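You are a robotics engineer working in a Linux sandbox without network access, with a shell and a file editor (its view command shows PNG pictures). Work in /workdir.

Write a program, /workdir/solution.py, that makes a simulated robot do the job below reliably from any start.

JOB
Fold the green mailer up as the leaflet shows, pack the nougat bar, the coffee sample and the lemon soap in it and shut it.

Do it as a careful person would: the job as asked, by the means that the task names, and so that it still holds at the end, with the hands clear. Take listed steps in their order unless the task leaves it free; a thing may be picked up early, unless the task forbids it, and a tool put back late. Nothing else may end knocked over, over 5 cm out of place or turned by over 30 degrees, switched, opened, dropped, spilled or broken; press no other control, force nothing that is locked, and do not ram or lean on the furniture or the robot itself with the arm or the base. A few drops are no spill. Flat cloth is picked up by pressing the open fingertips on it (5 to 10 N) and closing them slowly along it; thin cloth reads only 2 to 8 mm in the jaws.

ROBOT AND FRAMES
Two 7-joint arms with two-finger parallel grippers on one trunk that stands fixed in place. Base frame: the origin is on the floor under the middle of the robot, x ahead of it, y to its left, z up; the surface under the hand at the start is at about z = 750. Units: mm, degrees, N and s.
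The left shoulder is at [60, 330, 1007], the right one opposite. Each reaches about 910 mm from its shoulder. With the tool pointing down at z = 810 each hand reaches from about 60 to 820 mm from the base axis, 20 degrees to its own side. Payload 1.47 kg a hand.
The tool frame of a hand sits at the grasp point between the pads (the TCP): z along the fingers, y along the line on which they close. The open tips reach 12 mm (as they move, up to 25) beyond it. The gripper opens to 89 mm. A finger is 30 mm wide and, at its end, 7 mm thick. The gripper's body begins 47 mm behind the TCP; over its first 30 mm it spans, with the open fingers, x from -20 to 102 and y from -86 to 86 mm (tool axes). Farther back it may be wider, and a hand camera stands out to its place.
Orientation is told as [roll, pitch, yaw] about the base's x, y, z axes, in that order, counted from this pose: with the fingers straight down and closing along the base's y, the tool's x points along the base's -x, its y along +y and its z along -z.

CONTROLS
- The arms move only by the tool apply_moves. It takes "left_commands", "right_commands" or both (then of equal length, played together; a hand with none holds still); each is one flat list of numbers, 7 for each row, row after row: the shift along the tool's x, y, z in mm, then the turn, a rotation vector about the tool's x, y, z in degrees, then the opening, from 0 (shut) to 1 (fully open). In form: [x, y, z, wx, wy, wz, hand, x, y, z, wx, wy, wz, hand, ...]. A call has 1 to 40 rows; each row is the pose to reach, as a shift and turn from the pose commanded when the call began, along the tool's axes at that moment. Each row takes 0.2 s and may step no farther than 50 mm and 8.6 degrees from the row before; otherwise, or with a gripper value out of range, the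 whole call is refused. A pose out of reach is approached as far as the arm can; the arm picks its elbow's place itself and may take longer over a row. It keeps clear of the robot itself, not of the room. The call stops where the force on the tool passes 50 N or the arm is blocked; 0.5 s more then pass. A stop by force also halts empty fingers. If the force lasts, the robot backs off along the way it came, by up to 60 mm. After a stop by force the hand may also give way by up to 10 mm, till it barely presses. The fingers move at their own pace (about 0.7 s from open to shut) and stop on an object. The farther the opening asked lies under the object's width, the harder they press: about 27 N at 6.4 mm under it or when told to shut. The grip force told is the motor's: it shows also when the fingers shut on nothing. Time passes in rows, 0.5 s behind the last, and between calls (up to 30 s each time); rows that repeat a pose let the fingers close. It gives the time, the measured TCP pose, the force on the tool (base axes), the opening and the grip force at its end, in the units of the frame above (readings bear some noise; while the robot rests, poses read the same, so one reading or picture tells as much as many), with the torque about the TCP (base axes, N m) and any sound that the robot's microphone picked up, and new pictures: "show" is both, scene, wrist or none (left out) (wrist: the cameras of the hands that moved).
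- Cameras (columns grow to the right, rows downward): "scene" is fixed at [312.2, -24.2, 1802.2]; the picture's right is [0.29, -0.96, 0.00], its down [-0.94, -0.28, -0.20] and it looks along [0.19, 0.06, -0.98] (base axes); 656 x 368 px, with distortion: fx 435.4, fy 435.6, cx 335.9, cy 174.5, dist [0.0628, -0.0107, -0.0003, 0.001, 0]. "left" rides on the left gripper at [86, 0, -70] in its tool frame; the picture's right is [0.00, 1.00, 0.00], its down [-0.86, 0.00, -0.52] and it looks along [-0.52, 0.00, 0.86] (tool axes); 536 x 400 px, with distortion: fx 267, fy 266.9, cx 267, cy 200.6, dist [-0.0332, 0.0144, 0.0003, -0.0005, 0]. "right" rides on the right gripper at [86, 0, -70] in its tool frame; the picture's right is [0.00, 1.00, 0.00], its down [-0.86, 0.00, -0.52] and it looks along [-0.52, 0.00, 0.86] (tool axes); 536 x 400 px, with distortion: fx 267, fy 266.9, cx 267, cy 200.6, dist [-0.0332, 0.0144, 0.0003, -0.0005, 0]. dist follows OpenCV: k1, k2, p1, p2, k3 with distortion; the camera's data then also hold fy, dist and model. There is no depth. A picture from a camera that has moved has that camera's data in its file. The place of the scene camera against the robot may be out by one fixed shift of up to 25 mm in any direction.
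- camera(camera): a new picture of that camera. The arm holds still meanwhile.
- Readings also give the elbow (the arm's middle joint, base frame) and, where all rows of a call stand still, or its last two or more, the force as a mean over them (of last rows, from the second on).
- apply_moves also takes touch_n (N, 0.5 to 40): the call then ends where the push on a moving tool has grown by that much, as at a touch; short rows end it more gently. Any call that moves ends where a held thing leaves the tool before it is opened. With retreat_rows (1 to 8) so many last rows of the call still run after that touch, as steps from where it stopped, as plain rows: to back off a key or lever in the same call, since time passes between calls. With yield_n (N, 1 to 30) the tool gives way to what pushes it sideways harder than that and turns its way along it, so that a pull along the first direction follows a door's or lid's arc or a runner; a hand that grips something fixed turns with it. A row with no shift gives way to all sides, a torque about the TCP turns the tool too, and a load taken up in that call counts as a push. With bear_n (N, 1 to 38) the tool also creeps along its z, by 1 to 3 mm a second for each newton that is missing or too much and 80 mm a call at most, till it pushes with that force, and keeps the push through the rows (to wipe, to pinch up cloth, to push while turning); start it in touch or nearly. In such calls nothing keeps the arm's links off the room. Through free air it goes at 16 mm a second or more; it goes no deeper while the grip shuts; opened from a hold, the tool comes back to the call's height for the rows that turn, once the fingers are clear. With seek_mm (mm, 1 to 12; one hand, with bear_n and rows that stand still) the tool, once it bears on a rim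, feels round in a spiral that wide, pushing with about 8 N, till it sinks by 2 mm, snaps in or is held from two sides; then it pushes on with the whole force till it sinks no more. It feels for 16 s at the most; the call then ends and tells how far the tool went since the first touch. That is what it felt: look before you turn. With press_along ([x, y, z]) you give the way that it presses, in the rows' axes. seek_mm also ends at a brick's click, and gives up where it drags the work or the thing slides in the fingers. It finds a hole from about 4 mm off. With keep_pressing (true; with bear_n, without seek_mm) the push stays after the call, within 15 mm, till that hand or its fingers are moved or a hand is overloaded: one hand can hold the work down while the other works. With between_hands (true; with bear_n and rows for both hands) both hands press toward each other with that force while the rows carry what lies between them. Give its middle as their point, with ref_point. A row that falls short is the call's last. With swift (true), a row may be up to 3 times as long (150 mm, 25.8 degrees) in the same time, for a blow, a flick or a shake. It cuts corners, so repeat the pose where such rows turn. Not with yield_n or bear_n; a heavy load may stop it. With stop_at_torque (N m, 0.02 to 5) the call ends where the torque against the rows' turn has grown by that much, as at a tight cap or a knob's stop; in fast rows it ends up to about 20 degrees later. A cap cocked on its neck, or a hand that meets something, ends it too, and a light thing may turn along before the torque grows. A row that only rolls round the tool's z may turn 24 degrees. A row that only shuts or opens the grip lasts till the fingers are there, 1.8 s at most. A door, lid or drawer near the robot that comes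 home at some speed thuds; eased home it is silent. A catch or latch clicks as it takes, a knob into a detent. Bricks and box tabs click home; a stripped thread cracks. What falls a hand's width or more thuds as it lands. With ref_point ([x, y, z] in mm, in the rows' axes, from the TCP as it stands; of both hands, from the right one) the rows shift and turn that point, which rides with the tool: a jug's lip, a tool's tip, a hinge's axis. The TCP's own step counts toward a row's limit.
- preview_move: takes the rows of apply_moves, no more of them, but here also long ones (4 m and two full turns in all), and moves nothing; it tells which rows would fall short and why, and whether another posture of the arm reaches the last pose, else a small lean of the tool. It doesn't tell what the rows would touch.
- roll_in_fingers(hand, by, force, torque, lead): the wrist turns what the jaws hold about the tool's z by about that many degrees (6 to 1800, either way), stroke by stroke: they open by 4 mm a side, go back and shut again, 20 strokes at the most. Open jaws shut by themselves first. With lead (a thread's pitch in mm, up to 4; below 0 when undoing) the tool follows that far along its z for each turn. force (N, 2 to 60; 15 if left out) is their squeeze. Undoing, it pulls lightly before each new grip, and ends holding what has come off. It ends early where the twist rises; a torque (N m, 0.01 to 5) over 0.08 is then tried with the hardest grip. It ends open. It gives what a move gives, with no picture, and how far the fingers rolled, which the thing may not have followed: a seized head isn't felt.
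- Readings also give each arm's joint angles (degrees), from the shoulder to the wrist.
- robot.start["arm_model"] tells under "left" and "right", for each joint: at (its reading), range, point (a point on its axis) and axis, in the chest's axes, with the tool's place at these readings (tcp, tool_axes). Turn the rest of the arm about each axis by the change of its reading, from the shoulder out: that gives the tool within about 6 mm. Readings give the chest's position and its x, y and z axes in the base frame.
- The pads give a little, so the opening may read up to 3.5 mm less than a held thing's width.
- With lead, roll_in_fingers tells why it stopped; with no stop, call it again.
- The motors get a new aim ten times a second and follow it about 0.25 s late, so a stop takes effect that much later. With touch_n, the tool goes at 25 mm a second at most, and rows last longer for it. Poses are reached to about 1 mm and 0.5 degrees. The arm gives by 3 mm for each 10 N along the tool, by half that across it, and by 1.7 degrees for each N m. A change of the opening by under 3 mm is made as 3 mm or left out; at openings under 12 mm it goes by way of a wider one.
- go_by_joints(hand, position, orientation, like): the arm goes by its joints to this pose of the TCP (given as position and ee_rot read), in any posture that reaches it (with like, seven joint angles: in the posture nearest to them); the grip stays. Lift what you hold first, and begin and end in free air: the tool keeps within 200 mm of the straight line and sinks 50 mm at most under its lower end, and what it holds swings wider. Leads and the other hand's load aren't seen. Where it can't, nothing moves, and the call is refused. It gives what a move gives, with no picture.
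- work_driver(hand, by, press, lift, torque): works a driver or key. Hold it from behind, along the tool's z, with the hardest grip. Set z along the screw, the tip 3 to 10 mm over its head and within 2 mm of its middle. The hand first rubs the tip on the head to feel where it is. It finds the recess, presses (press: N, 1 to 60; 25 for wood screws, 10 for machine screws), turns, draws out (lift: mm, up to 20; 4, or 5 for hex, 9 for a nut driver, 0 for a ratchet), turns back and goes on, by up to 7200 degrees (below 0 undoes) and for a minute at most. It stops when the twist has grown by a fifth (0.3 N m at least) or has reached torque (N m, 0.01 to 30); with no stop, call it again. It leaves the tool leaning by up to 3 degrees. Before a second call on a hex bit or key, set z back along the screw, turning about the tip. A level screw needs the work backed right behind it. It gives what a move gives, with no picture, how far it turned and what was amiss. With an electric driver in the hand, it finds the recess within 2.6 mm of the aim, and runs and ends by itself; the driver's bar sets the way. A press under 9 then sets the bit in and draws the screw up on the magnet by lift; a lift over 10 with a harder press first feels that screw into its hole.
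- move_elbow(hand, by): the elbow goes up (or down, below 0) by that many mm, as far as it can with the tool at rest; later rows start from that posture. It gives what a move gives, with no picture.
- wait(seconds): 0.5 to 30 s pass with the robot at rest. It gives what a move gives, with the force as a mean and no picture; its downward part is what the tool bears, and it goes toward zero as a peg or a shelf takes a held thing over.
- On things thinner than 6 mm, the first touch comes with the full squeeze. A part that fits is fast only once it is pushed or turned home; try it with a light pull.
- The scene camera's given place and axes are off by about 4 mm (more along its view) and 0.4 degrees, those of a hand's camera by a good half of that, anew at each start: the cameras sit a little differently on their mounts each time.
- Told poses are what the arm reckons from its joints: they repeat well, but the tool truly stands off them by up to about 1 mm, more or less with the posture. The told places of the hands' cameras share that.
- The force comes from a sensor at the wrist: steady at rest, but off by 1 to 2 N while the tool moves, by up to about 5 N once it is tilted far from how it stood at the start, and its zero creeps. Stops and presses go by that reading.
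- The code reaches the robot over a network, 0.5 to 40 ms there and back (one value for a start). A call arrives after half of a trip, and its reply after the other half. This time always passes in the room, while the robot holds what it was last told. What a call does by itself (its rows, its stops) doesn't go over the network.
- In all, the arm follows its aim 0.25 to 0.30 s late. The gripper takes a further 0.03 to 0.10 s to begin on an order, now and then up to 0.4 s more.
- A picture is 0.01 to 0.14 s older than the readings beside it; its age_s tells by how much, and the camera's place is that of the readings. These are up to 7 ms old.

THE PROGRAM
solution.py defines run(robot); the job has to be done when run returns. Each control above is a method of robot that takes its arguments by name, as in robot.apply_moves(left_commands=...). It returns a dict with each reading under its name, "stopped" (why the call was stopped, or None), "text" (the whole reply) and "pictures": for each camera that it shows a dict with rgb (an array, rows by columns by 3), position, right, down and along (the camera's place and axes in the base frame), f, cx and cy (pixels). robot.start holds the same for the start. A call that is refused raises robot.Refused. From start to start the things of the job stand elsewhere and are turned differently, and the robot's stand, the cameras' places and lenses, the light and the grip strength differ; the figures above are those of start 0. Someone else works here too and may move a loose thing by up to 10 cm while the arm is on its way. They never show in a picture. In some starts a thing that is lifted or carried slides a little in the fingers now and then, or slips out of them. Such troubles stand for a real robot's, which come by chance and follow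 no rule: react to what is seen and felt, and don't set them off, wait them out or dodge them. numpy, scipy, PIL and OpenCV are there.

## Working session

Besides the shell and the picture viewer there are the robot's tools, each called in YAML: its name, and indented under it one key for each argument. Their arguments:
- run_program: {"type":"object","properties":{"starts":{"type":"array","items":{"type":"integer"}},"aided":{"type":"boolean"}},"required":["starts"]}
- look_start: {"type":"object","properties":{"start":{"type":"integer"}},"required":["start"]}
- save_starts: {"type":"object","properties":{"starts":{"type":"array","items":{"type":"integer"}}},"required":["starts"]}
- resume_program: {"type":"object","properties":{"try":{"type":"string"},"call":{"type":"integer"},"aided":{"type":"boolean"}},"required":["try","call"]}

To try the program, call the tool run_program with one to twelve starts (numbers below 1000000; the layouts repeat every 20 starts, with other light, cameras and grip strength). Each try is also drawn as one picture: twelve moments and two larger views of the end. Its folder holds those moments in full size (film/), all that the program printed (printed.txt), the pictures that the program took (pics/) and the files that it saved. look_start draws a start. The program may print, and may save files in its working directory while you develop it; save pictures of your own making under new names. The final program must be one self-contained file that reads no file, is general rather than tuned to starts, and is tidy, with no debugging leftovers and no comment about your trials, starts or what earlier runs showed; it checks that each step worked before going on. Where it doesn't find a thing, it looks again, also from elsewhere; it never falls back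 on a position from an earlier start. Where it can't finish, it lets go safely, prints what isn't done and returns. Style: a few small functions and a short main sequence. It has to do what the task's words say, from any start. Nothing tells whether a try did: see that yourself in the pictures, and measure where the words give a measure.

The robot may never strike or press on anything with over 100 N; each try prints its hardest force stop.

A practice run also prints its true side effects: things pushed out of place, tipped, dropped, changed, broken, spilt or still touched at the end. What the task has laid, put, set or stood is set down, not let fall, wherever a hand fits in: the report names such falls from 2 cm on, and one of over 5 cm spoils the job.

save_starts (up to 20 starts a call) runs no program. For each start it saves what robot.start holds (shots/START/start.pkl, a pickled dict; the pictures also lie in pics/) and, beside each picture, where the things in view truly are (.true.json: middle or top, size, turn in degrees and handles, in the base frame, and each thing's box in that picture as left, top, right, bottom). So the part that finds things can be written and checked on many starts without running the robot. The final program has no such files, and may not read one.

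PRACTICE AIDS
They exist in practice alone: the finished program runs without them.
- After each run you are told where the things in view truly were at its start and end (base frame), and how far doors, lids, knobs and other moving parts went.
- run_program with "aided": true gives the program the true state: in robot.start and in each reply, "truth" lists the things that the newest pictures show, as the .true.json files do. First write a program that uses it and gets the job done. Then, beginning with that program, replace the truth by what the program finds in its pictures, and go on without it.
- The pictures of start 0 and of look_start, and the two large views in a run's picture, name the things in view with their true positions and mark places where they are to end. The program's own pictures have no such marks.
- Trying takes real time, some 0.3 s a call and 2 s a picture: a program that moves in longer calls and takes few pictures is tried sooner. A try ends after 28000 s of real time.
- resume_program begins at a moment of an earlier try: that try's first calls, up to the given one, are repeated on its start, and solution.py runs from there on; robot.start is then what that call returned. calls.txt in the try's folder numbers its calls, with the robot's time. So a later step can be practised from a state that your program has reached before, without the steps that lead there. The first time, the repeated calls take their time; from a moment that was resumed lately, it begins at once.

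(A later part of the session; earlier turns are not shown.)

```bash
cd /workdir; ls dev; wc -l dev/*.py
```

```text
B
C
F
L
M
R
S.py
T.py
V
clear.py
core.py
dbg.py
e1.py
e10.py
e11.py
e12.py
e13.py
e14.py
e15.py
e16.py
e17.py
e2.py
e3.py
e4.py
e5.py
e6.py
e7.py
e8.py
e9.py
flow.py
from.py
geo.py
ik.py
lib0.py
lib1.py
lid.py
main.py
mock.py
model.py
ortho.py
pack.py
post.py
prim.py
see.py
shut.py
study.py
t1.py
t10.py
t11.py
t12.py
t13.py
t2.py
t3.py
t4.py
t5.py
t6.py
t7.py
t8.py
t9.py
    15 dev/S.py
    11 dev/T.py
    24 dev/clear.py
   199 dev/core.py
    70 dev/dbg.py
    15 dev/e1.py
     8 dev/e10.py
    16 dev/e11.py
    17 dev/e12.py
    11 dev/e13.py
    22 dev/e14.py
    12 dev/e15.py
    17 dev/e16.py
     9 dev/e17.py
    30 dev/e2.py
    20 dev/e3.py
    16 dev/e4.py
    26 dev/e5.py
    22 dev/e6.py
    13 dev/e7.py
    20 dev/e8.py
     7 dev/e9.py
   233 dev/flow.py
     1 dev/from.py
    25 dev/geo.py
    43 dev/ik.py
    45 dev/lib0.py
    41 dev/lib1.py
    77 dev/lid.py
    42 dev/main.py
   115 dev/mock.py
    34 dev/model.py
     9 dev/ortho.py
    62 dev/pack.py
    36 dev/post.py
   187 dev/prim.py
   213 dev/see.py
    27 dev/shut.py
    13 dev/study.py
    20 dev/t1.py
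    16 dev/t10.py
    19 dev/t11.py
     7 dev/t12.py
     7 dev/t13.py
    17 dev/t2.py
    18 dev/t3.py
    17 dev/t4.py
    14 dev/t5.py
    21 dev/t6.py
    34 dev/t7.py
    22 dev/t8.py
     9 dev/t9.py
  2024 total
```

```bash
cd /workdir; cat dev/core.py dev/prim.py
```

```text
import re

import cv2
import numpy as np
from scipy.spatial.transform import Rotation as Rot

UP = np.array([0., 0., 1.])
DOWN_AXES = np.diag([-1., 1., -1.])
FULL = 88.8
TABLE = 750.
SWIVEL = .5


class Failed(Exception):
    """A step that could not be done."""


def turn(*rotvec):
    return Rot.from_rotvec(rotvec, degrees=True).as_matrix()


def attitude(A):
    """Heading of the camera side and lean of the top, for tool axes in a hand's own frame."""
    top = -A[:, 2]
    lean = top[:2] * np.degrees(np.arccos(min(1, top[2]))) / max(np.hypot(*top[:2]), 1e-9)
    x = turn(lean[1], -lean[0], 0) @ A[:, 0]
    return np.degrees(np.arctan2(x[1], x[0])), lean


def tilted(cam, *turns):
    """The cam and lean of a tool that points down and is then turned by each rotation vector in order."""
    A = turn(0, 0, cam) @ np.diag([1., -1., -1.])
    for rotvec in turns:
        A = turn(*rotvec) @ A
    heading, lean = attitude(A)
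    return dict(cam=cam + (heading - cam + 180) % 360 - 180, lean=list(lean))


def tip_length(grip):
    """How far the fingertips reach beyond the TCP."""
    return np.interp(grip * FULL, [0, 8, 18, 31, 44, 58, 71.3, 80, 89],
                     [24.5, 25, 25.2, 24.8, 23.8, 21.6, 18.4, 15.7, 12])


def on_tip(point, grip):
    """Tool coordinates of a fingertip point: (x, which finger: -1, 1, or 0 for midway)."""
    return np.array([point[0], point[1] * (grip * FULL / 2 + 3.2), tip_length(grip)])


class Hand:
    """One arm, steered in the mailer's frame (u to the hand's own side, v toward the lid, z above the table).

    A pose is a place for a point of the fingertips, the heading of the camera side (0 outward, 90 toward
    the lid), the lean of the tool's top toward u and v, and the grip.
    """

    def __init__(self, rig, name):
        self.rig, self.name, self.side = rig, name, 1 if name == 'right' else -1
        self.mirror = np.diag([self.side, 1., 1.])
        self.flip = np.diag([1., self.side, 1.])
        self.grip = min(1., self.read('opening') / FULL)
        self.rows, self.aim, self.unsure, self.holding = [], None, True, False

    def read(self, what):
        return np.array(self.rig.last[f'{self.name}_{what}'], float)

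    def pose(self):
        return self.read('position'), Rot.from_euler('xyz', self.read('ee_rot'), degrees=True).as_matrix() @ DOWN_AXES

    def own(self, x, y, z=TABLE):
        """A point of the base frame in this hand's frame."""
        return self.mirror @ self.rig.axes.T @ ([x, y, z] - self.rig.origin)

    def force(self):
        return self.mirror @ self.rig.axes.T @ self.read('ft_force')

    def find_aim(self):
        """After a stop or a press, reckons the commanded pose: where the hand would stand without its load."""
        p, R = self.pose()
        force = R.T @ self.read('ft_force')
        self.unsure = np.linalg.norm(force) > 3
        self.aim = p - self.unsure * R @ (force * [.15, .15, .3]), R

    def state(self, p, R, grip, point):
        A = self.mirror @ self.rig.axes.T @ R @ self.flip
        at = self.mirror @ self.rig.axes.T @ (p - self.rig.origin) + A @ on_tip(point, grip)
        cam, lean = attitude(A)
        cut = -70 - self.side * self.rig.shape['heading']
        return np.r_[at, (cam - cut) % 360 + cut, lean]

    def tip(self, point=(0, 0)):
        return self.state(*self.pose(), self.read('opening') / FULL, point)[:3]

    def placed(self, q, grip, point):
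        A = turn(-q[5], q[4], 0) @ turn(0, 0, q[3]) @ np.diag([1., -1., -1.])
        p = q[:3] - A @ on_tip(point, grip)
        return self.rig.origin + self.rig.axes @ self.mirror @ p, self.rig.axes @ self.mirror @ A @ self.flip

    def to(self, at=None, by=(0, 0, 0), cam=None, lean=None, grip=None, point=(0, 0), step=35, swing=7.5, rows=1):
        """Queues a straight move; what is left out stays as it is."""
        if self.unsure and not self.rows:
            self.find_aim()
        p, R, grip0 = self.rows[-1] if self.rows else (*self.aim, self.grip)
        grip = grip0 if grip is None else grip
        a = self.state(p, R, grip0, point)
        b = a.copy()
        for i, x in enumerate([*(at or [None] * 3), cam, *(lean or [None] * 2)]):
            b[i] = a[i] if x is None else x
        b[:3] += by
        angle = np.linalg.norm(b[3:] - a[3:])
        n = int(np.ceil(max(rows, np.linalg.norm(b[:3] - a[:3]) / step, angle / swing) - 1e-6))
        for k in np.arange(1, n + 1) / n:
            between = grip0 + k * (grip - grip0)
            self.rows.append((*self.placed(a + k * (b - a), between, point), between))
        return self

    def go(self, press=None, **options):
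        if press is not None:
            options['press_along'] = (self.aim[1].T @ self.rig.axes @ self.mirror @ press / np.linalg.norm(press)).tolist()
        return self.rig.play(**options)

    def bridge(self, row):
        """Rows from where the hand stopped to a row of its way."""
        (p0, R0), (p, R, grip) = self.aim, row
        rest = Rot.from_matrix(R0.T @ R).as_rotvec(degrees=True)
        return [(p0 + k * (p - p0), R0 @ turn(*k * rest), grip) for k in (.25, .5, .75)]

    def commands(self, rows):
        p0, R0 = self.aim
        return {self.name + '_commands': [float(x) for p, R, grip in rows for x in (
            *R0.T @ (p - p0), *Rot.from_matrix(R0.T @ R).as_rotvec(degrees=True), np.clip(grip, 0, 1))]}

    def home(self):
        return 440, -self.side * max(270, 230 - self.side * self.rig.shape['y']), TABLE + 290

    def ease(self, swivel=SWIVEL):
        """Goes home by the joints, into a posture that leaves each of them room; swivel brings the elbow inward."""
        like = np.array([11, -18, -2, 124, -1, 74, 10]) + swivel * np.array([-37, 0, 32, 0, 12, 0, -11])
        self.rig.last = self.rig.robot.go_by_joints(hand=self.name, position=list(self.home()), orientation=[0, 0, 180], like=like.tolist())
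        self.find_aim()

    def limber(self, swivels):
        """At home, takes the first of these postures from which the arm can follow its queued rows."""
        for swivel in swivels:
            self.ease(swivel)
            rows = self.rows[::-(len(self.rows) // 40 + 1)][::-1]
            if 'fall short' not in self.rig.robot.preview_move(**self.commands(rows))['text']:
                break
        return self


class Rig:
    """Both hands and the mailer's frame."""

    def __init__(self, robot):
        self.robot, self.last, self.clicks = robot, robot.start, 0
        self.shape = dict(x=450., y=0., heading=0.)
        self.mounts = {name: np.r_[np.zeros(6), .5] for name in ('left', 'right', 'scene')}
        self.left, self.right = Hand(self, 'left'), Hand(self, 'right')
        self.hands = self.left, self.right

    @property
    def origin(self):
        return np.array([self.shape['x'], self.shape['y'], TABLE])

    @property
    def axes(self):
        return turn(0, 0, self.shape['heading'] - 90)

    def view(self, camera):
        return View(camera, self.robot.camera(camera=camera)['pictures'][camera])

    def play(self, **options):
        """Runs the queued rows of both hands; tells whether a touch or a lost load ended them early."""
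        todo = {h: h.rows for h in self.hands if h.rows}
        n = max(map(len, todo.values()))
        for h in todo:
            todo[h], h.rows = h.rows + h.rows[-1:] * (n - len(h.rows)), []
        for _ in range(20):
            commands = {name: rows for h in todo for name, rows in h.commands(todo[h][:40]).items()}
            self.last = self.robot.apply_moves(**commands, **options)
            self.clicks += self.last['text'].count('click')
            why = self.last['stopped'] or ''
            lost = 'left the tool' in why
            ended = re.search(r'row (\d+)', why or self.last['text'].partition('out of reach')[2])
            for h in todo:
                *h.aim, h.grip = todo[h][:40][-1]
                if why or ended or 'bear_n' in options or h.unsure:
                    h.find_aim()
                    h.unsure |= 'keep_pressing' in options
            if why and (any(h.holding for h in todo) if lost else options):
                return True
            if why and not lost:
                raise Failed(why)
            done = int(ended.group(1)) - lost if ended else 40
            if done >= len(todo[h]):
                return False
            todo = {h: h.bridge(todo[h][done]) * bool(ended) + todo[h][done:] for h in todo}
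        raise Failed('a move is out of reach')


NOSE, HEEL = (15, 0), (-15, 0)      # the edges of the fingertips toward and away from the camera
FIRST, SECOND = (15, 1), (15, -1)   # the corners of the two fingers on the camera's side


def rest(*hands):
    """Takes the hands up and aside, so that their next job starts from a known posture."""
    for h in hands:
        h.to(list(h.own(*h.home())), by=(0, 120 * max(h.pose()[1][0, 2], 0), 0))
    h.go()
    for h in hands:
        h.ease()


def hold(h, u, v, cam, lean, grip, force, point, z=3, high=130):
    """Comes down from above and keeps the card pressed on the table."""
    h.to((u, v, high), cam=cam, lean=lean, grip=grip, point=point).to((u, v, z + 6), point=point).go()
    h.to(by=(0, 0, -12), step=2).go(touch_n=2)
    h.to(rows=6).go(press=-UP, bear_n=force, keep_pressing=True)


def hold_floor(h):
    hold(h, 44, -4, 0, (20, 0), .4, 30, NOSE)


def let_go(h, z=130):
    h.to(by=(0, 0, 8), step=4).to((None, None, z)).go()


def lift_edge(h, edge, cam, grip=.5):
    """Raises a flat edge a little: one finger lifts it by friction, the other then takes it over lower down."""
    d = np.array([np.cos(np.radians(cam)), np.sin(np.radians(cam)), 0])
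    e = np.cross(d, UP)
    w = grip * FULL / 2 + 3.2
    start = np.r_[edge, 0] + w * e - 9 * d
    roll = np.degrees(np.arcsin(5.5 / w)) * -e[:2]
    h.to([*start[:2], 60], cam=cam + 7, lean=(0, 0), grip=grip, point=FIRST).to([*start[:2], 6], point=FIRST).go()
    h.to(by=(0, 0, -11), step=2).go(touch_n=2)
    for _ in range(12):
        if h.force() @ d > -2.5 and (h.tip(FIRST) - start) @ d < 20:
            h.to(rows=3).go(press=d, bear_n=4)
    h.to(by=13 * UP, lean=list(roll), point=FIRST, step=2, swing=3).go(press=d, bear_n=4)
    h.to(cam=cam, point=FIRST, swing=3).to(cam=cam - 7, point=SECOND, swing=3).go(press=d, bear_n=4)
    return d, roll


def scoop(h, edge, cam):
    """Gets both fingers under a flat edge."""
    d, roll = lift_edge(h, edge, cam)
    h.to(by=15 * UP + 4 * d, lean=list(roll - 25 * d[:2]), point=SECOND, step=2, swing=3).go(press=d, bear_n=4)
    h.to(by=5 * UP + 2 * d, cam=cam, lean=list(-45 * d[:2]), point=SECOND, swing=3).go()


def around(v0, sense, radius, angle, off=1.5):
    """(v, z) of a point on the outer face of a wall that rises from the crease at v0."""
    c, s = np.cos(np.radians(angle)), np.sin(np.radians(angle))
    return v0 + sense * (radius * c + off * s), 1.5 + radius * s - off * c


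def crease_back(a, b):
    """Hand a lifts the floor against the back wall that b holds. Then b rocks the floor down, which raises the lid."""
    scoop(a, (45, -114), 90)
    a.to((45, -100, 26), point=NOSE, step=4)
    for t in (15, 30, 45, 60, 72, 85):
        a.to((50, *around(59, -1, 150, t)), point=NOSE, step=10)
    a.go()
    for t in (70, 50, 30):
        a.to((50, *around(59, -1, 150, t)), point=NOSE, step=20)
    a.to((55, -100, 23), grip=.3, point=NOSE, step=20).go()
    let_go(b, 70)
    b.to((40, *around(59, -1, 48, 60, -3)), lean=(0, 0), grip=.7, point=HEEL)
    for t in (45, 30, 15):
        b.to((40, *around(59, -1, 48, t, -2)), point=HEEL, step=6)
    b.go()
    b.to((40, 12, 0), point=HEEL, step=3).go(touch_n=12)
    b.to(rows=6).go(press=-UP, bear_n=30, keep_pressing=True)


def flatten(h, sense, point):
    """Bears on a wall that leans inward until it lies nearly flat, and keeps it there."""
    for force in (22, 26, 30, 33, *[36] * 8):
        h.to(rows=6).go(press=np.array([0, -.45 * sense, -1]), bear_n=force)
        if h.tip(point)[2] < (18 if sense > 0 else 20):
            break
    h.to(rows=4).go(press=-UP, bear_n=16, keep_pressing=True)


def raise_front(a):
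    a.to((56, -82, 25), point=NOSE, step=3)
    for t in (70, 90, 105):
        a.to((54, *around(-59, -1, 42, t)), lean=(4, -40), point=NOSE, step=5)
    a.to((52, *around(-59, -1, 38, 120, 5)), lean=(0, -45), grip=.4, point=HEEL, step=5)
    a.to((52, *around(-59, -1, 45, 133)), lean=(0, -50), point=HEEL, step=3).go()
    flatten(a, -1, HEEL)


def behind(u, radius, angle):
    """Where the middle of the shut fingertips is when they lie against the back wall or the lid from behind."""
    t = np.radians(angle)
    return u, *around(59, 1, radius, angle, 1.5 + 6.5 * np.sin(t) + 15 * abs(np.cos(t)))


def raise_back(b):
    """Reaches under the raised lid from the side, swings it up, and bears the back wall down toward the floor."""
    b.to((200, 100, 150), cam=180, lean=(30, 0), grip=0)
    b.to((105, behind(0, 203, 26)[1], 140), lean=(75, 0)).to(behind(100, 203, 26)).to(behind(58, 203, 26), step=20).go()
    for t in (40, 55, 70, 85, 100, 110):
        b.to(behind(58, 203, t), step=18)
    b.go()
    b.to((45, *around(59, 1, 175, 110, 8)), lean=(30, 15)).to((10, *around(59, 1, 130, 110, 7)), lean=(10, 25))
    b.to((-45, *around(59, 1, 52, 110, 7)), lean=(6, 30), step=15).go()
    for t in (122, 135):
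        b.to((-45, *around(59, 1, 52, t, 4)), step=4)
    b.go()
    flatten(b, 1, (0, 0))


def release_walls(a, b):
    for t in (150, 135, 120, 105, 90):
        a.to((52, *around(-59, -1, 45, t, 1.5 + max(0, 30 * np.sin(np.radians(130 - t))))), point=HEEL, rows=3)
        b.to((-45, *around(59, 1, 50, t, 7)), rows=3)
    a.to(by=(0, -25, 10)).to((60, -100, 90), lean=(0, -20)).to((110, -60, 150), lean=(10, 0))
    b.to((-30, 90, 44), lean=(15, 30)).to((40, 118, 40), lean=(22, 27)).to((200, 135, 50), lean=(30, 15))
    b.to((210, 20, 150), cam=90, lean=(10, 0)).go()


def fold_ear(h, sense):
    """Sweeps the front (-1) or back (1) ear round till it nearly lies on its wall, as it springs back by half."""
    if sense > 0:
        way, end, back = [(180, 118, 70, 30, 0), (130, 118, 13, 30, 0), (130, 104, 13, 30, 0), (141, 68, 13, 22, 0)], 38, -22
    else:
        way, end, back = [(124, 126, 75, 0, 18), (124, 126, 13, 0, 18), (124, 104, 13, 0, 14), (141, 68, 13, 5, 8)], 32, 8
    way += [(143, 54, 13, 14, 0), (138, 40, 13, 20, 0), (126, 27, 13, 20, 0), (108, 18, 13, 20, 0),
            (80, 18, 17, 20, back / 2), (62, 27, 21, 18, back), (54, end, 21, 18, back)]
    for step, (u, v, z, *lean) in zip([35, 12] + [7] * len(way), way):
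        h.to((u, sense * v, z), cam=0, lean=lean, grip=0, step=step)
    h.go()
    h.to((64, sense * 29, 21), step=10).to((130, sense * 27, 18), lean=(20, back / 2), step=10).to((165, sense * 27, 70)).go()


def on_flap(outer, inner, radius):
    """(u, z) on the outer face of the inner wall, for the outer wall's angle and the bend of its top."""
    angles = np.radians(outer + np.array([0, inner / 2, inner, inner - 90]))
    return (93.2, 1.5) + (58.2, 6.6, radius, 1.5) @ np.c_[np.cos(angles), np.sin(angles)]


def crease_side(h):
    """Pushes the flat side flap's edge inward, so that it buckles where the inner wall begins."""
    lift_edge(h, (213, 0), 180)
    h.to(by=(-4, 0, 8), lean=(0, 0), point=SECOND, step=2, swing=3).go()
    for t in (30, 45, 60, 75, 88):
        u, z = on_flap(0, t, 56) - (0, 11)
        h.to((u, 0 if t > 30 else None, z), cam=180, point=NOSE if t > 30 else SECOND, step=4, swing=3)
    h.go()
    h.to((185, 0, 36), point=NOSE, step=10).to((215, 0, 25), point=NOSE, step=10).to((230, 0, 70), point=NOSE).go()


def close_side(h):
    """One finger raises the outer wall by the inner one and takes that over the ears; both end astride the two."""
    def pose(lean, back):
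        return tilted(90, (back, 0, 0), (0, lean, 0))
    h.to((240, 16, 200)).to((240, 16, 120)).to((240, 16, 50), grip=0, **pose(36, 20))
    h.to((222, 16, 16)).to((190, 16, 17), step=8, **pose(42, 22))
    for outer, inner, lean, width in ((0, 62, 45, 0), (8, 78, 45, 0), (25, 80, 50, 30), (45, 80, 54, 58), (62, 82, 54, 62),
                                      (78, 85, 45, 59), (86, 95, 33, 57), (88, 112, 18, 50), (90, 135, 5, 38), (90, 158, 0, 24)):
        u, z = on_flap(outer, inner, 40 if inner < 130 else 35)
        h.to((u - 3.2 * np.cos(np.radians(lean)), 16, z + 3.2 * np.sin(np.radians(lean))), grip=width / FULL,
             point=(0, -1), step=6, **pose(lean, 38 if outer else 30))
    h.to((91, 16, 26), grip=24 / FULL, rows=5)
    h.limber((3, 2, 1) if h.side * h.rig.shape['y'] > 70 else (1, 2, 3)).go()


def lock_side(h):
    """The fingers pinch the tabs over their slots, then let them drop while the palm bears on the doubled wall."""
    goal = h.rig.clicks + 2
    for force in (22, 22, 28, 28, 34, 34):
        h.to(grip=26 / FULL, rows=2).to(rows=7).go(press=-UP, bear_n=18)
        h.to(rows=4).to(grip=0, rows=3).to(rows=4).go(press=-UP, bear_n=7)
        h.to(by=(np.clip((h.force()[0] + 4) / 3.2, -3, 3), 0, 0), rows=4).go(press=-UP, bear_n=7)
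        if h.read('opening') < 11:
            h.to(rows=4).to(grip=13 / FULL).to(rows=4).to(grip=20 / FULL, rows=3).go(press=-UP, bear_n=force)
            h.to(rows=6).go(press=-UP, bear_n=max(32, force + 4))
        if h.rig.clicks >= goal:
            break
    h.to(by=(0, 0, 10), grip=.35, step=4).to(by=(0, -10, 70)).to((210, -10, 170), lean=(-8, -38)).go()
    return h.rig.clicks >= goal
```

```bash
cd /workdir; cat dev/flow.py dev/lid.py dev/pack.py dev/main.py
```

```text
MOUNT = np.array([2, 2, 2.5, .2, .2, .2, .3])
STATIONS = (170, 30, 10), (225, 120, 90), (225, 30, 225)
OUTLINE = np.concatenate(RIMS)[::2, 0, 0, :2]
HAND_ROOM = np.array([(u, v) for u in (-255, -235, 235, 255) for v in range(-40, 41, 10)])


def locate(g, views, spreads):
    """Updates the mailer's shape from these views; tells whether the model then suits them."""
    for pose in (POSE, dict(x=45, y=45, heading=10)):
        loose = {**pose, **spreads}
        shape, count = fit(views, scan(views, g.shape, loose, g.mounts), loose, g.mounts, (8, 5, 4, 3))
        card, bare = overlap(views, shape, g.mounts)
        if count > 40 and bare < .04 * card:
            g.shape = {name: value for name, value in shape.items() if name not in g.mounts}
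            return True
    return False


def observe(*hands, **expected):
    """Looks at the mailer from the sides. Creases named get an expected angle and spread and are measured."""
    g = hands[0].rig
    loose = {name: (g.shape.get(name, 0), spread) for name, spread in (('front', 3), ('back', 3), ('lid', 5))}
    expected = {**loose, **{name.replace('_', ' '): value for name, value in expected.items()}}
    g.shape.update({name: angle for name, (angle, _) in expected.items()})
    for place in ((175, 10, 210), (215, -20, 290)):
        for h in hands:
            h.to((max(h.tip()[0], 110), 10, 200)).to(place, cam=15, lean=(0, 0), grip=1)
        g.play()
        if locate(g, [g.view(h.name) for h in hands], {name: spread for name, (_, spread) in expected.items()}):
            return
    raise Failed('the mailer is not seen as expected')


def views_around(g, stations):
    views = []
    for u, v, cam in stations:
        for h in g.hands:
            h.to((u, v, 270), cam=cam, lean=(0, 0), grip=1)
        g.play()
        views += [g.view(h.name) for h in g.hands]
    return views


def survey(g, stations, **tuned):
    """Finds the flat blank and tunes the named cameras on it; gives the views taken."""
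    for _ in range(3):
        g.shape['heading'] = 0
        views = views_around(g, stations)
        found, score = search_blank(views, g.mounts)
        shape, count = fit(views, found, {**POSE, **tuned}, g.mounts)
        if count > 200 and all(bare < .04 * card for card, bare in (overlap([v], shape, shape) for v in views)):
            g.mounts = {name: shape.pop(name) for name in g.mounts}
            g.shape = shape
            return views
        g.shape.update(found if score > .3 else dict(x=450, y=0))
        stations = STATIONS
    raise Failed('the flat mailer is not found')


def crowding(g, pose, points, margin):
    """How badly points of the flat blank, at this x, y and heading, press on the boards or on the leaflet behind."""
    places = points @ turn(0, 0, pose[2] - 90)[:2, :2].T + pose[:2]
    room = sample(g.room, (places[None, :, ::-1] - GRID[0, 0, ::-1]) / CELL)[0]
    return (np.maximum(margin - np.minimum(room, g.edge + 460 + margin - places[:, 0]), 0) ** 2).sum()


def choose_spot(g):
    """Near the table's edge, square to it, with room for the hands beside both side flaps."""
    spots = [np.array([g.edge + x, g.shape['y'] + y, 0]) for x in range(135, 151, 5) for y in range(-130, 131, 4)]
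    return min(spots, key=lambda s: crowding(g, s, np.vstack([OUTLINE, HAND_ROOM]), 38) + .05 * s[1] ** 2 + .1 * (s[0] - 420) ** 2)


def next_pose(g, start, goal):
    """A pose on the blank's way to the goal, which bends round the boards; a long way goes in parts."""
    k = np.linspace(0, 1, 13)[1:, None]
    ways = [start + k * (goal - start) + np.sin(np.pi * k) * (x, y, t * start[2])
            for x in range(-45, 31, 15) for y in range(-45, 46, 15) for t in (-.3, 0, .3)]
    way = min(ways, key=lambda w: sum(crowding(g, p, OUTLINE, 20) for p in w) + np.square(np.diff(w, axis=0)).sum())
    return way[(abs(way - start) < (60, 60, 36)).all(1)][-1]


def drag(g, start, move):
    """Both hands press on the blank and stroke it by a shift and turn. They go farther than that, as they slip."""
    def stroke(k, z=None, **options):
        g.shape.update(zip(POSE, start + k * move - (0, 0, start[2] + move[2] / 2)))
        for h in g.hands:
            h.to((100, 0, z), cam=0, lean=(0, 0), grip=0, **options)
    for z, step in ((None, 35), (20, 35), (5, 8), (-.5, 2)):
        stroke(-.35, z, step=step)
    g.play()
    for h in g.hands:
        h.to(by=(0, 0, np.clip((h.force()[2] - 8) / 2.5, -3, 3)))
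    for k in np.linspace(-.35, 1.35, 11)[1:]:
        stroke(k)
    g.play(touch_n=25)
    for h in g.hands:
        h.to((None, None, 12), step=6).to((150, 0, 200))
    g.play()
    g.shape.update(zip(POSE, start + move))


def look_round(g):
    """Finds the blank, the table's edge and the boards."""
    g.shape = search_blank([View(*picture) for picture in g.robot.start['pictures'].items()], g.mounts)[0]
    for h in g.hands:
        h.ease()
    g.overview = survey(g, STATIONS, left=MOUNT, right=MOUNT)
    g.edge, g.room = surroundings(g.overview, g.mounts, g.shape['y'])
    g.spot = choose_spot(g)
    rest(*g.hands)


def place_blank(g):
    for _ in range(14):
        survey(g, STATIONS[:1])
        start = np.array([g.shape[k] for k in POSE])
        if (abs(start - g.spot) < (5, 8, 2.5)).all():
            return rest(*g.hands)
        drag(g, start, next_pose(g, start, g.spot) - start)
    raise Failed('the blank does not slide into place')


def sided(h, **expected):
    return {f'{h.name}_{name}': value for name, value in expected.items()}


def by_nearness(g):
    return g.hands if g.shape['y'] > 0 else g.hands[::-1]


def check(g, trouble, **least):
    """Fails unless the creases named were seen bent at least so far."""
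    if any(g.shape[name.replace('_', ' ')] < angle for name, angle in least.items()):
        raise Failed(trouble)


def raise_walls(g):
    place_blank(g)
    near, far = by_nearness(g)
    far.to((130, -60, 150), cam=90)
    near.to((100, 60, 150), cam=90).go()
    hold(near, 0, 106, 90, (0, 12), 1, 20, NOSE, high=90)
    crease_back(far, near)
    raise_front(far)
    near.to(by=(0, 0, 8), step=4).to((60, 40, 110))
    observe(near, front=(150, 12), back=(25, 12), lid=(0, 8))
    check(g, 'the lid has not come off the table', back=15)
    raise_back(near)
    release_walls(far, near)
    rest(near, far)
    observe(near, far, front=(92, 8), back=(88, 8), lid=(-22, 12),
            **{f'{h.name}_{ear}': (-40, 15) for h in g.hands for ear in ('front_ear', 'back_ear')})
    check(g, 'the front and back walls do not stand', front=70, back=70)


def fold_ears(h, other):
    g = h.rig
    hold_floor(other)
    observe(h)
    for sense, ear in ((-1, 'front'), (1, 'back')):
        if g.shape[f'{h.name} {ear} ear'] < 55:
            fold_ear(h, sense)
    observe(h, **sided(h, front_ear=(80, 20), back_ear=(80, 20)))
    let_go(other)
    rest(h, other)
    check(g, f'the {h.name} ears are not folded in', **sided(h, front_ear=55, back_ear=55))


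def fold_side(h, other):
    g = h.rig
    observe(h, other)
    hold_floor(other)
    observe(h)
    if g.shape.get(h.name + ' inner', 0) + g.shape.get(h.name + ' top', 0) < 20:
        crease_side(h)
        observe(h, **sided(h, top=(10, 10), inner=(40, 14)))
    if g.shape[h.name + ' inner'] + g.shape[h.name + ' top'] < 20:
        raise Failed(f'the {h.name} flap has not buckled')
    rest(h)
    close_side(h)
    locked = lock_side(h)
    rest(h)
    let_go(other)
    rest(other)
    if not locked:
        observe(h, other, **sided(h, outer=(45, 20), top=(40, 20), inner=(70, 20)))
        raise Failed(f'the {h.name} wall has not clicked home')
    g.shape.update({f'{h.name} {name}': 90 for name in ('outer', 'top', 'inner', 'front ear', 'back ear')}, front=89, back=89)


def fold_wing(h, other):
    g = h.rig
    observe(h, other)
    x = max(400, g.edge + 75)
    y = min(np.arange(-200, 250, 5), key=lambda y: crowding(g, np.array([x, y, 0]), RIMS[0][:, 0, 0, :2], 45) + .05 * y ** 2)
    rest(h, other)
    hold_wall(other, x, y)
    if g.shape.get(h.name + ' wing', 0) < 45:
        bend_wing(h)
    squeeze_wing(h)
    rest(h)
    leave_wall(other)
    rest(other)
    observe(h, other, lid=(-32, 8), **sided(h, wing=(98, 20)))
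    check(g, f'the {h.name} wing is not bent', **sided(h, wing=84))


def fold_tuck(h, other):
    g = h.rig
    rest(h, other)
    hold_wall(other, g.shape['x'], g.shape['y'])
    bend_tuck(h)
    rest(h)
    leave_wall(other)
    rest(other)
    observe(h, other, lid=(-35, 10), tuck=(64, 20))
    check(g, 'the tuck flap is not bent', tuck=40)


def shut(g):
    left, right = g.hands
    observe(left, right, lid=(g.shape['lid'], 6))
    rest(left, right)
    left.to((170, -20, 130), cam=0).go()
    hold(left, 90.5, -24, 0, (24, 0), .48, 25, HEEL, z=65)
    lower_lid(right)
    let_go(left, 120)
    rest(left, right)
    observe(left, right, lid=(88, 12), tuck=(90, 1), left_wing=(90, 1), right_wing=(90, 1))
    rest(left, right)
    check(g, 'the lid is not shut', lid=83)


def on_lid(u, along, off, back):
    """A place along the lid from its hinge and off its inner face, while the lid leans so far behind upright."""
    c, s = np.cos(np.radians(back)), np.sin(np.radians(back))
    return u, 59 + along * s - off * c, 59.5 + along * c + off * s


def hold_wall(h, x, y):
    """Takes the tray by a side wall, which squares it to the hand, and slides it to a new place."""
    grasp = tilted(90, (42, 0, 0))
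    h.to((90, -5, 110), grip=.45, **grasp).to((90, -5, 36), step=15).to(grip=0, rows=5).to(rows=2).go()
    if not 5 < h.read('opening') < 14:
        raise Failed('the side wall is not in the fingers')
    h.rig.shape.update(x=x, y=y, heading=0)
    h.to((90, -5, 36), step=8, swing=3, **grasp).go()


def leave_wall(h):
    h.to(grip=.4, rows=3).to(by=(0, 0, 45), step=15).to((150, -10, 130), lean=(0, -20)).go()


def bend_wing(h):
    """Pinches the wing and turns it about its crease, leaning the lid back meanwhile to keep the wrist in reach."""
    def pose(bend, back, out=0):
        t, r = np.radians(bend), 24 + .82 * out
        return dict(at=on_lid(81 + r * np.cos(t), 76 + .57 * out, r * np.sin(t), back), point=NOSE,
                    **tilted(180, (0, 55, 0), (0, 0, -bend), (-back, 0, 0)))
    h.to(grip=.7, **pose(0, 27, 80)).to(**pose(0, 27), step=15).to(grip=0, rows=5).to(rows=2).go()
    for bend in range(10, 141, 10):
        h.to(**pose(bend, np.interp(bend, (0, 80, 140), (27, 45, 38))), swing=5.5)
    h.go()
    for bend in range(125, 79, -15):
        h.to(**pose(bend, np.interp(bend, (80, 110, 140), (35, 41, 38))))
    h.to(grip=.25, rows=3).to(**pose(80, 35, 70), step=15).go()


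def squeeze_wing(h):
    """Forks the lid's edge from behind and squeezes the wing nearly flat on the lid, till it keeps a right angle."""
    def pose(u, off, swing, width):
        return dict(at=on_lid(u, 64, off, 27), point=FIRST, grip=width / FULL, **tilted(180, (0, 55, 0), (0, 0, swing), (-27, 0, 0)))
    h.to(**pose(170, -30, 15, 46)).to(**pose(110, -45, 32, 46)).to(**pose(72, -36, 32, 46), step=15)
    h.to(**pose(72, -5, 32, 46), step=6).to(**pose(60, -5, 14, 36), swing=3).to(**pose(47, -5, 0, 30), swing=3, step=6)
    h.to(**pose(47, -5, 0, 11), rows=4).to(rows=3).go()
    h.rig.last = h.rig.robot.wait(seconds=12)
    h.to(**pose(50, -5, 0, 34), rows=4).to(**pose(100, -8, 10, 40), step=8).to(**pose(160, -10, 10, 40)).go()


def bend_tuck(h):
    """Pinches the tuck flap by its end and turns it about its crease."""
    def pose(bend, back, radius=14):
        t = np.radians(bend)
        return dict(at=on_lid(35, 115.6 + radius * np.cos(t), radius * np.sin(t), back), **tilted(180, (bend - back, 0, 0)))
    h.to(by=(0, 0, 70), grip=1).to(**pose(0, 22, 75)).to(**pose(0, 22), step=20).to(grip=0, rows=6).to(rows=2).go()
    for bend in range(16, 129, 16):
        h.to(**pose(bend, 22 + .42 * bend), swing=5)
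    h.go()
    for bend in (112, 96, 80, 64):
        h.to(**pose(bend, 4 + .56 * bend))
    h.to(grip=.4, rows=3).to(**pose(64, 40, 90), step=20).go()


def lower_lid(h):
    """The rear finger brings the lid down; the front finger bends the tuck flap in behind the front wall."""
    rear = (0, -1)

    def ride(slope, along, width, **options):
        return h.to(on_lid(10, along, -1.5 - 3.2 * np.sin(np.radians(slope)), slope - 90), grip=width / FULL, point=rear, **options)
    h.to((10, 153, 250), cam=0, lean=(0, 0), grip=.9, point=rear).to((10, 153, 150), point=rear, step=20)
    h.to((10, 100, 150), point=rear, step=10).go()
    for slope in (100, 90, 80, 70, 62, 55, 48, 40, 30):
        ride(slope, 95, 76, step=6)
    h.go()
    for slope, along, width, rows in ((30, 82, 61, 4), (30, 50, 55, 7), (24, 50, 55, 3), (17, 50, 57, 3), (10, 65, 72, 5), (3, 95, 60, 6)):
        ride(slope, along, width, rows=rows).go()
    ride(-1, 95, 60, step=1.5).to(rows=3).go()
    h.to(by=(0, 0, 30), step=5).to(by=(0, 0, 100)).go()


PLACES = {'nougat bar': (0, 0, 3, 180), 'coffee sample': (31, 0, 21, 270), 'lemon soap': (-33, 0, 21, 270)}


def sight(g, name):
    """Brings the nearer hand over an item, lined up with it. Looks round anew where it isn't found."""
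    views, zone = g.overview, abs(GRID[..., 0] - g.edge - 270) < 260
    for _ in range(9):
        score, x, y, heading = max(search_item(v, g.mounts[v.name], name, zone) for v in views)
        if score < .42:
            rest(*g.hands)
            views = views_around(g, STATIONS)
            rest(*g.hands)
            continue
        h = g.right if y < g.shape['y'] else g.left
        u, v, _ = h.own(x, y)
        cam = (h.side * (heading - g.shape['heading']) + 25) % 180 + 65
        settled = len(views) == 1 and np.hypot(*(h.tip() - (u, v, 0))[:2]) < 25
        h.to((None, None, max(h.tip()[2], 140))).to((u, v, 140), cam=cam, lean=(0, 0), grip=(SIZES[name][1] + 18) / FULL).go()
        if settled:
            return h
        views = [g.view(h.name)]
    raise Failed(f'the {name} is not found')


def pick(h, width):
    """Feels for what the item lies on and grips just above that; tells whether it is held."""
    h.to((None, None, 34), step=25).go()
    h.to((None, None, -3), step=4).go(touch_n=4)
    if h.tip()[2] < 17:
        h.to(by=(0, 0, 3)).to(grip=(width - 4) / FULL, rows=3).to(rows=3).go()
    return h.read('finger_force') > 8


def carry(h, u, v, z, cam):
    """Takes the held item low to the tray, over its side wall in front of the wing, and down till it rests."""
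    h.holding = True
    h.to((None, None, 40), step=12).to((215, -25, 40), cam=cam).to((175, -25, 82)).to((u, -25, 82)).to((u, v, 78))
    if not h.to((u, v, z + 22), step=12).go():
        h.to((u, v, z), step=2).go(touch_n=2.5)
    h.holding = False


def packed(h, name, z):
    """Looks into the tray from above."""
    g = h.rig
    h.to((None, -25, 150)).to((0, -20, 150), cam=270, grip=1).go()
    inside = (abs((GRID - g.origin[:2]) @ g.axes[:2, :2]) < (62, 38)).all(2)
    return search_item(g.view(h.name), g.mounts[h.name], name, inside, z + 9)[0] > .4


def pack(g, name):
    (u, v, z, cam), width = PLACES[name], SIZES[name][1]
    rest(*g.hands)
    h = sight(g, name)
    if pick(h, width):
        carry(h, h.side * u, v, z, cam)
    over_tray = abs(h.tip()[0]) < 130
    h.to(grip=max(h.grip, (width + 6) / FULL), rows=3).to((None, None, 90), step=15).to((None, None, 150)).go()
    if not (over_tray and packed(h, name, z)):
        raise Failed(f'the {name} is not in the tray')


def clear_hands(g):
    """Lets go of whatever is held and takes both hands up, the higher one first."""
    for h in sorted(g.hands, key=lambda h: -h.tip()[2]):
        h.rows, h.holding = [], False
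        h.find_aim()
        h.to(grip=min(1, h.read('opening') / FULL + .1), rows=3).to(by=(0, 0, 10), step=4).to((None, None, max(h.tip()[2], 130))).go()
        rest(h)


def attempt(g, step, *args, tries=3):
    for left in range(tries)[::-1]:
        try:
            return step(*args)
        except (Failed, g.robot.Refused) as trouble:
            print(f'{step.__name__}: {trouble}')
            clear_hands(g)
            if not left:
                raise


def steps(g):
    yield look_round, g
    yield raise_walls, g
    for step in (fold_ears, fold_side, fold_wing):
        near, far = by_nearness(g)
        yield step, near, far
        yield step, far, near
    yield fold_tuck, *by_nearness(g)
    for name in PLACES:
        yield pack, g, name
    yield shut, g


def run(robot):
    g = Rig(robot)
    try:
        for step in steps(g):
            attempt(g, *step)
    except (Failed, robot.Refused) as trouble:
        print(f'The job is not done: {trouble}')
```

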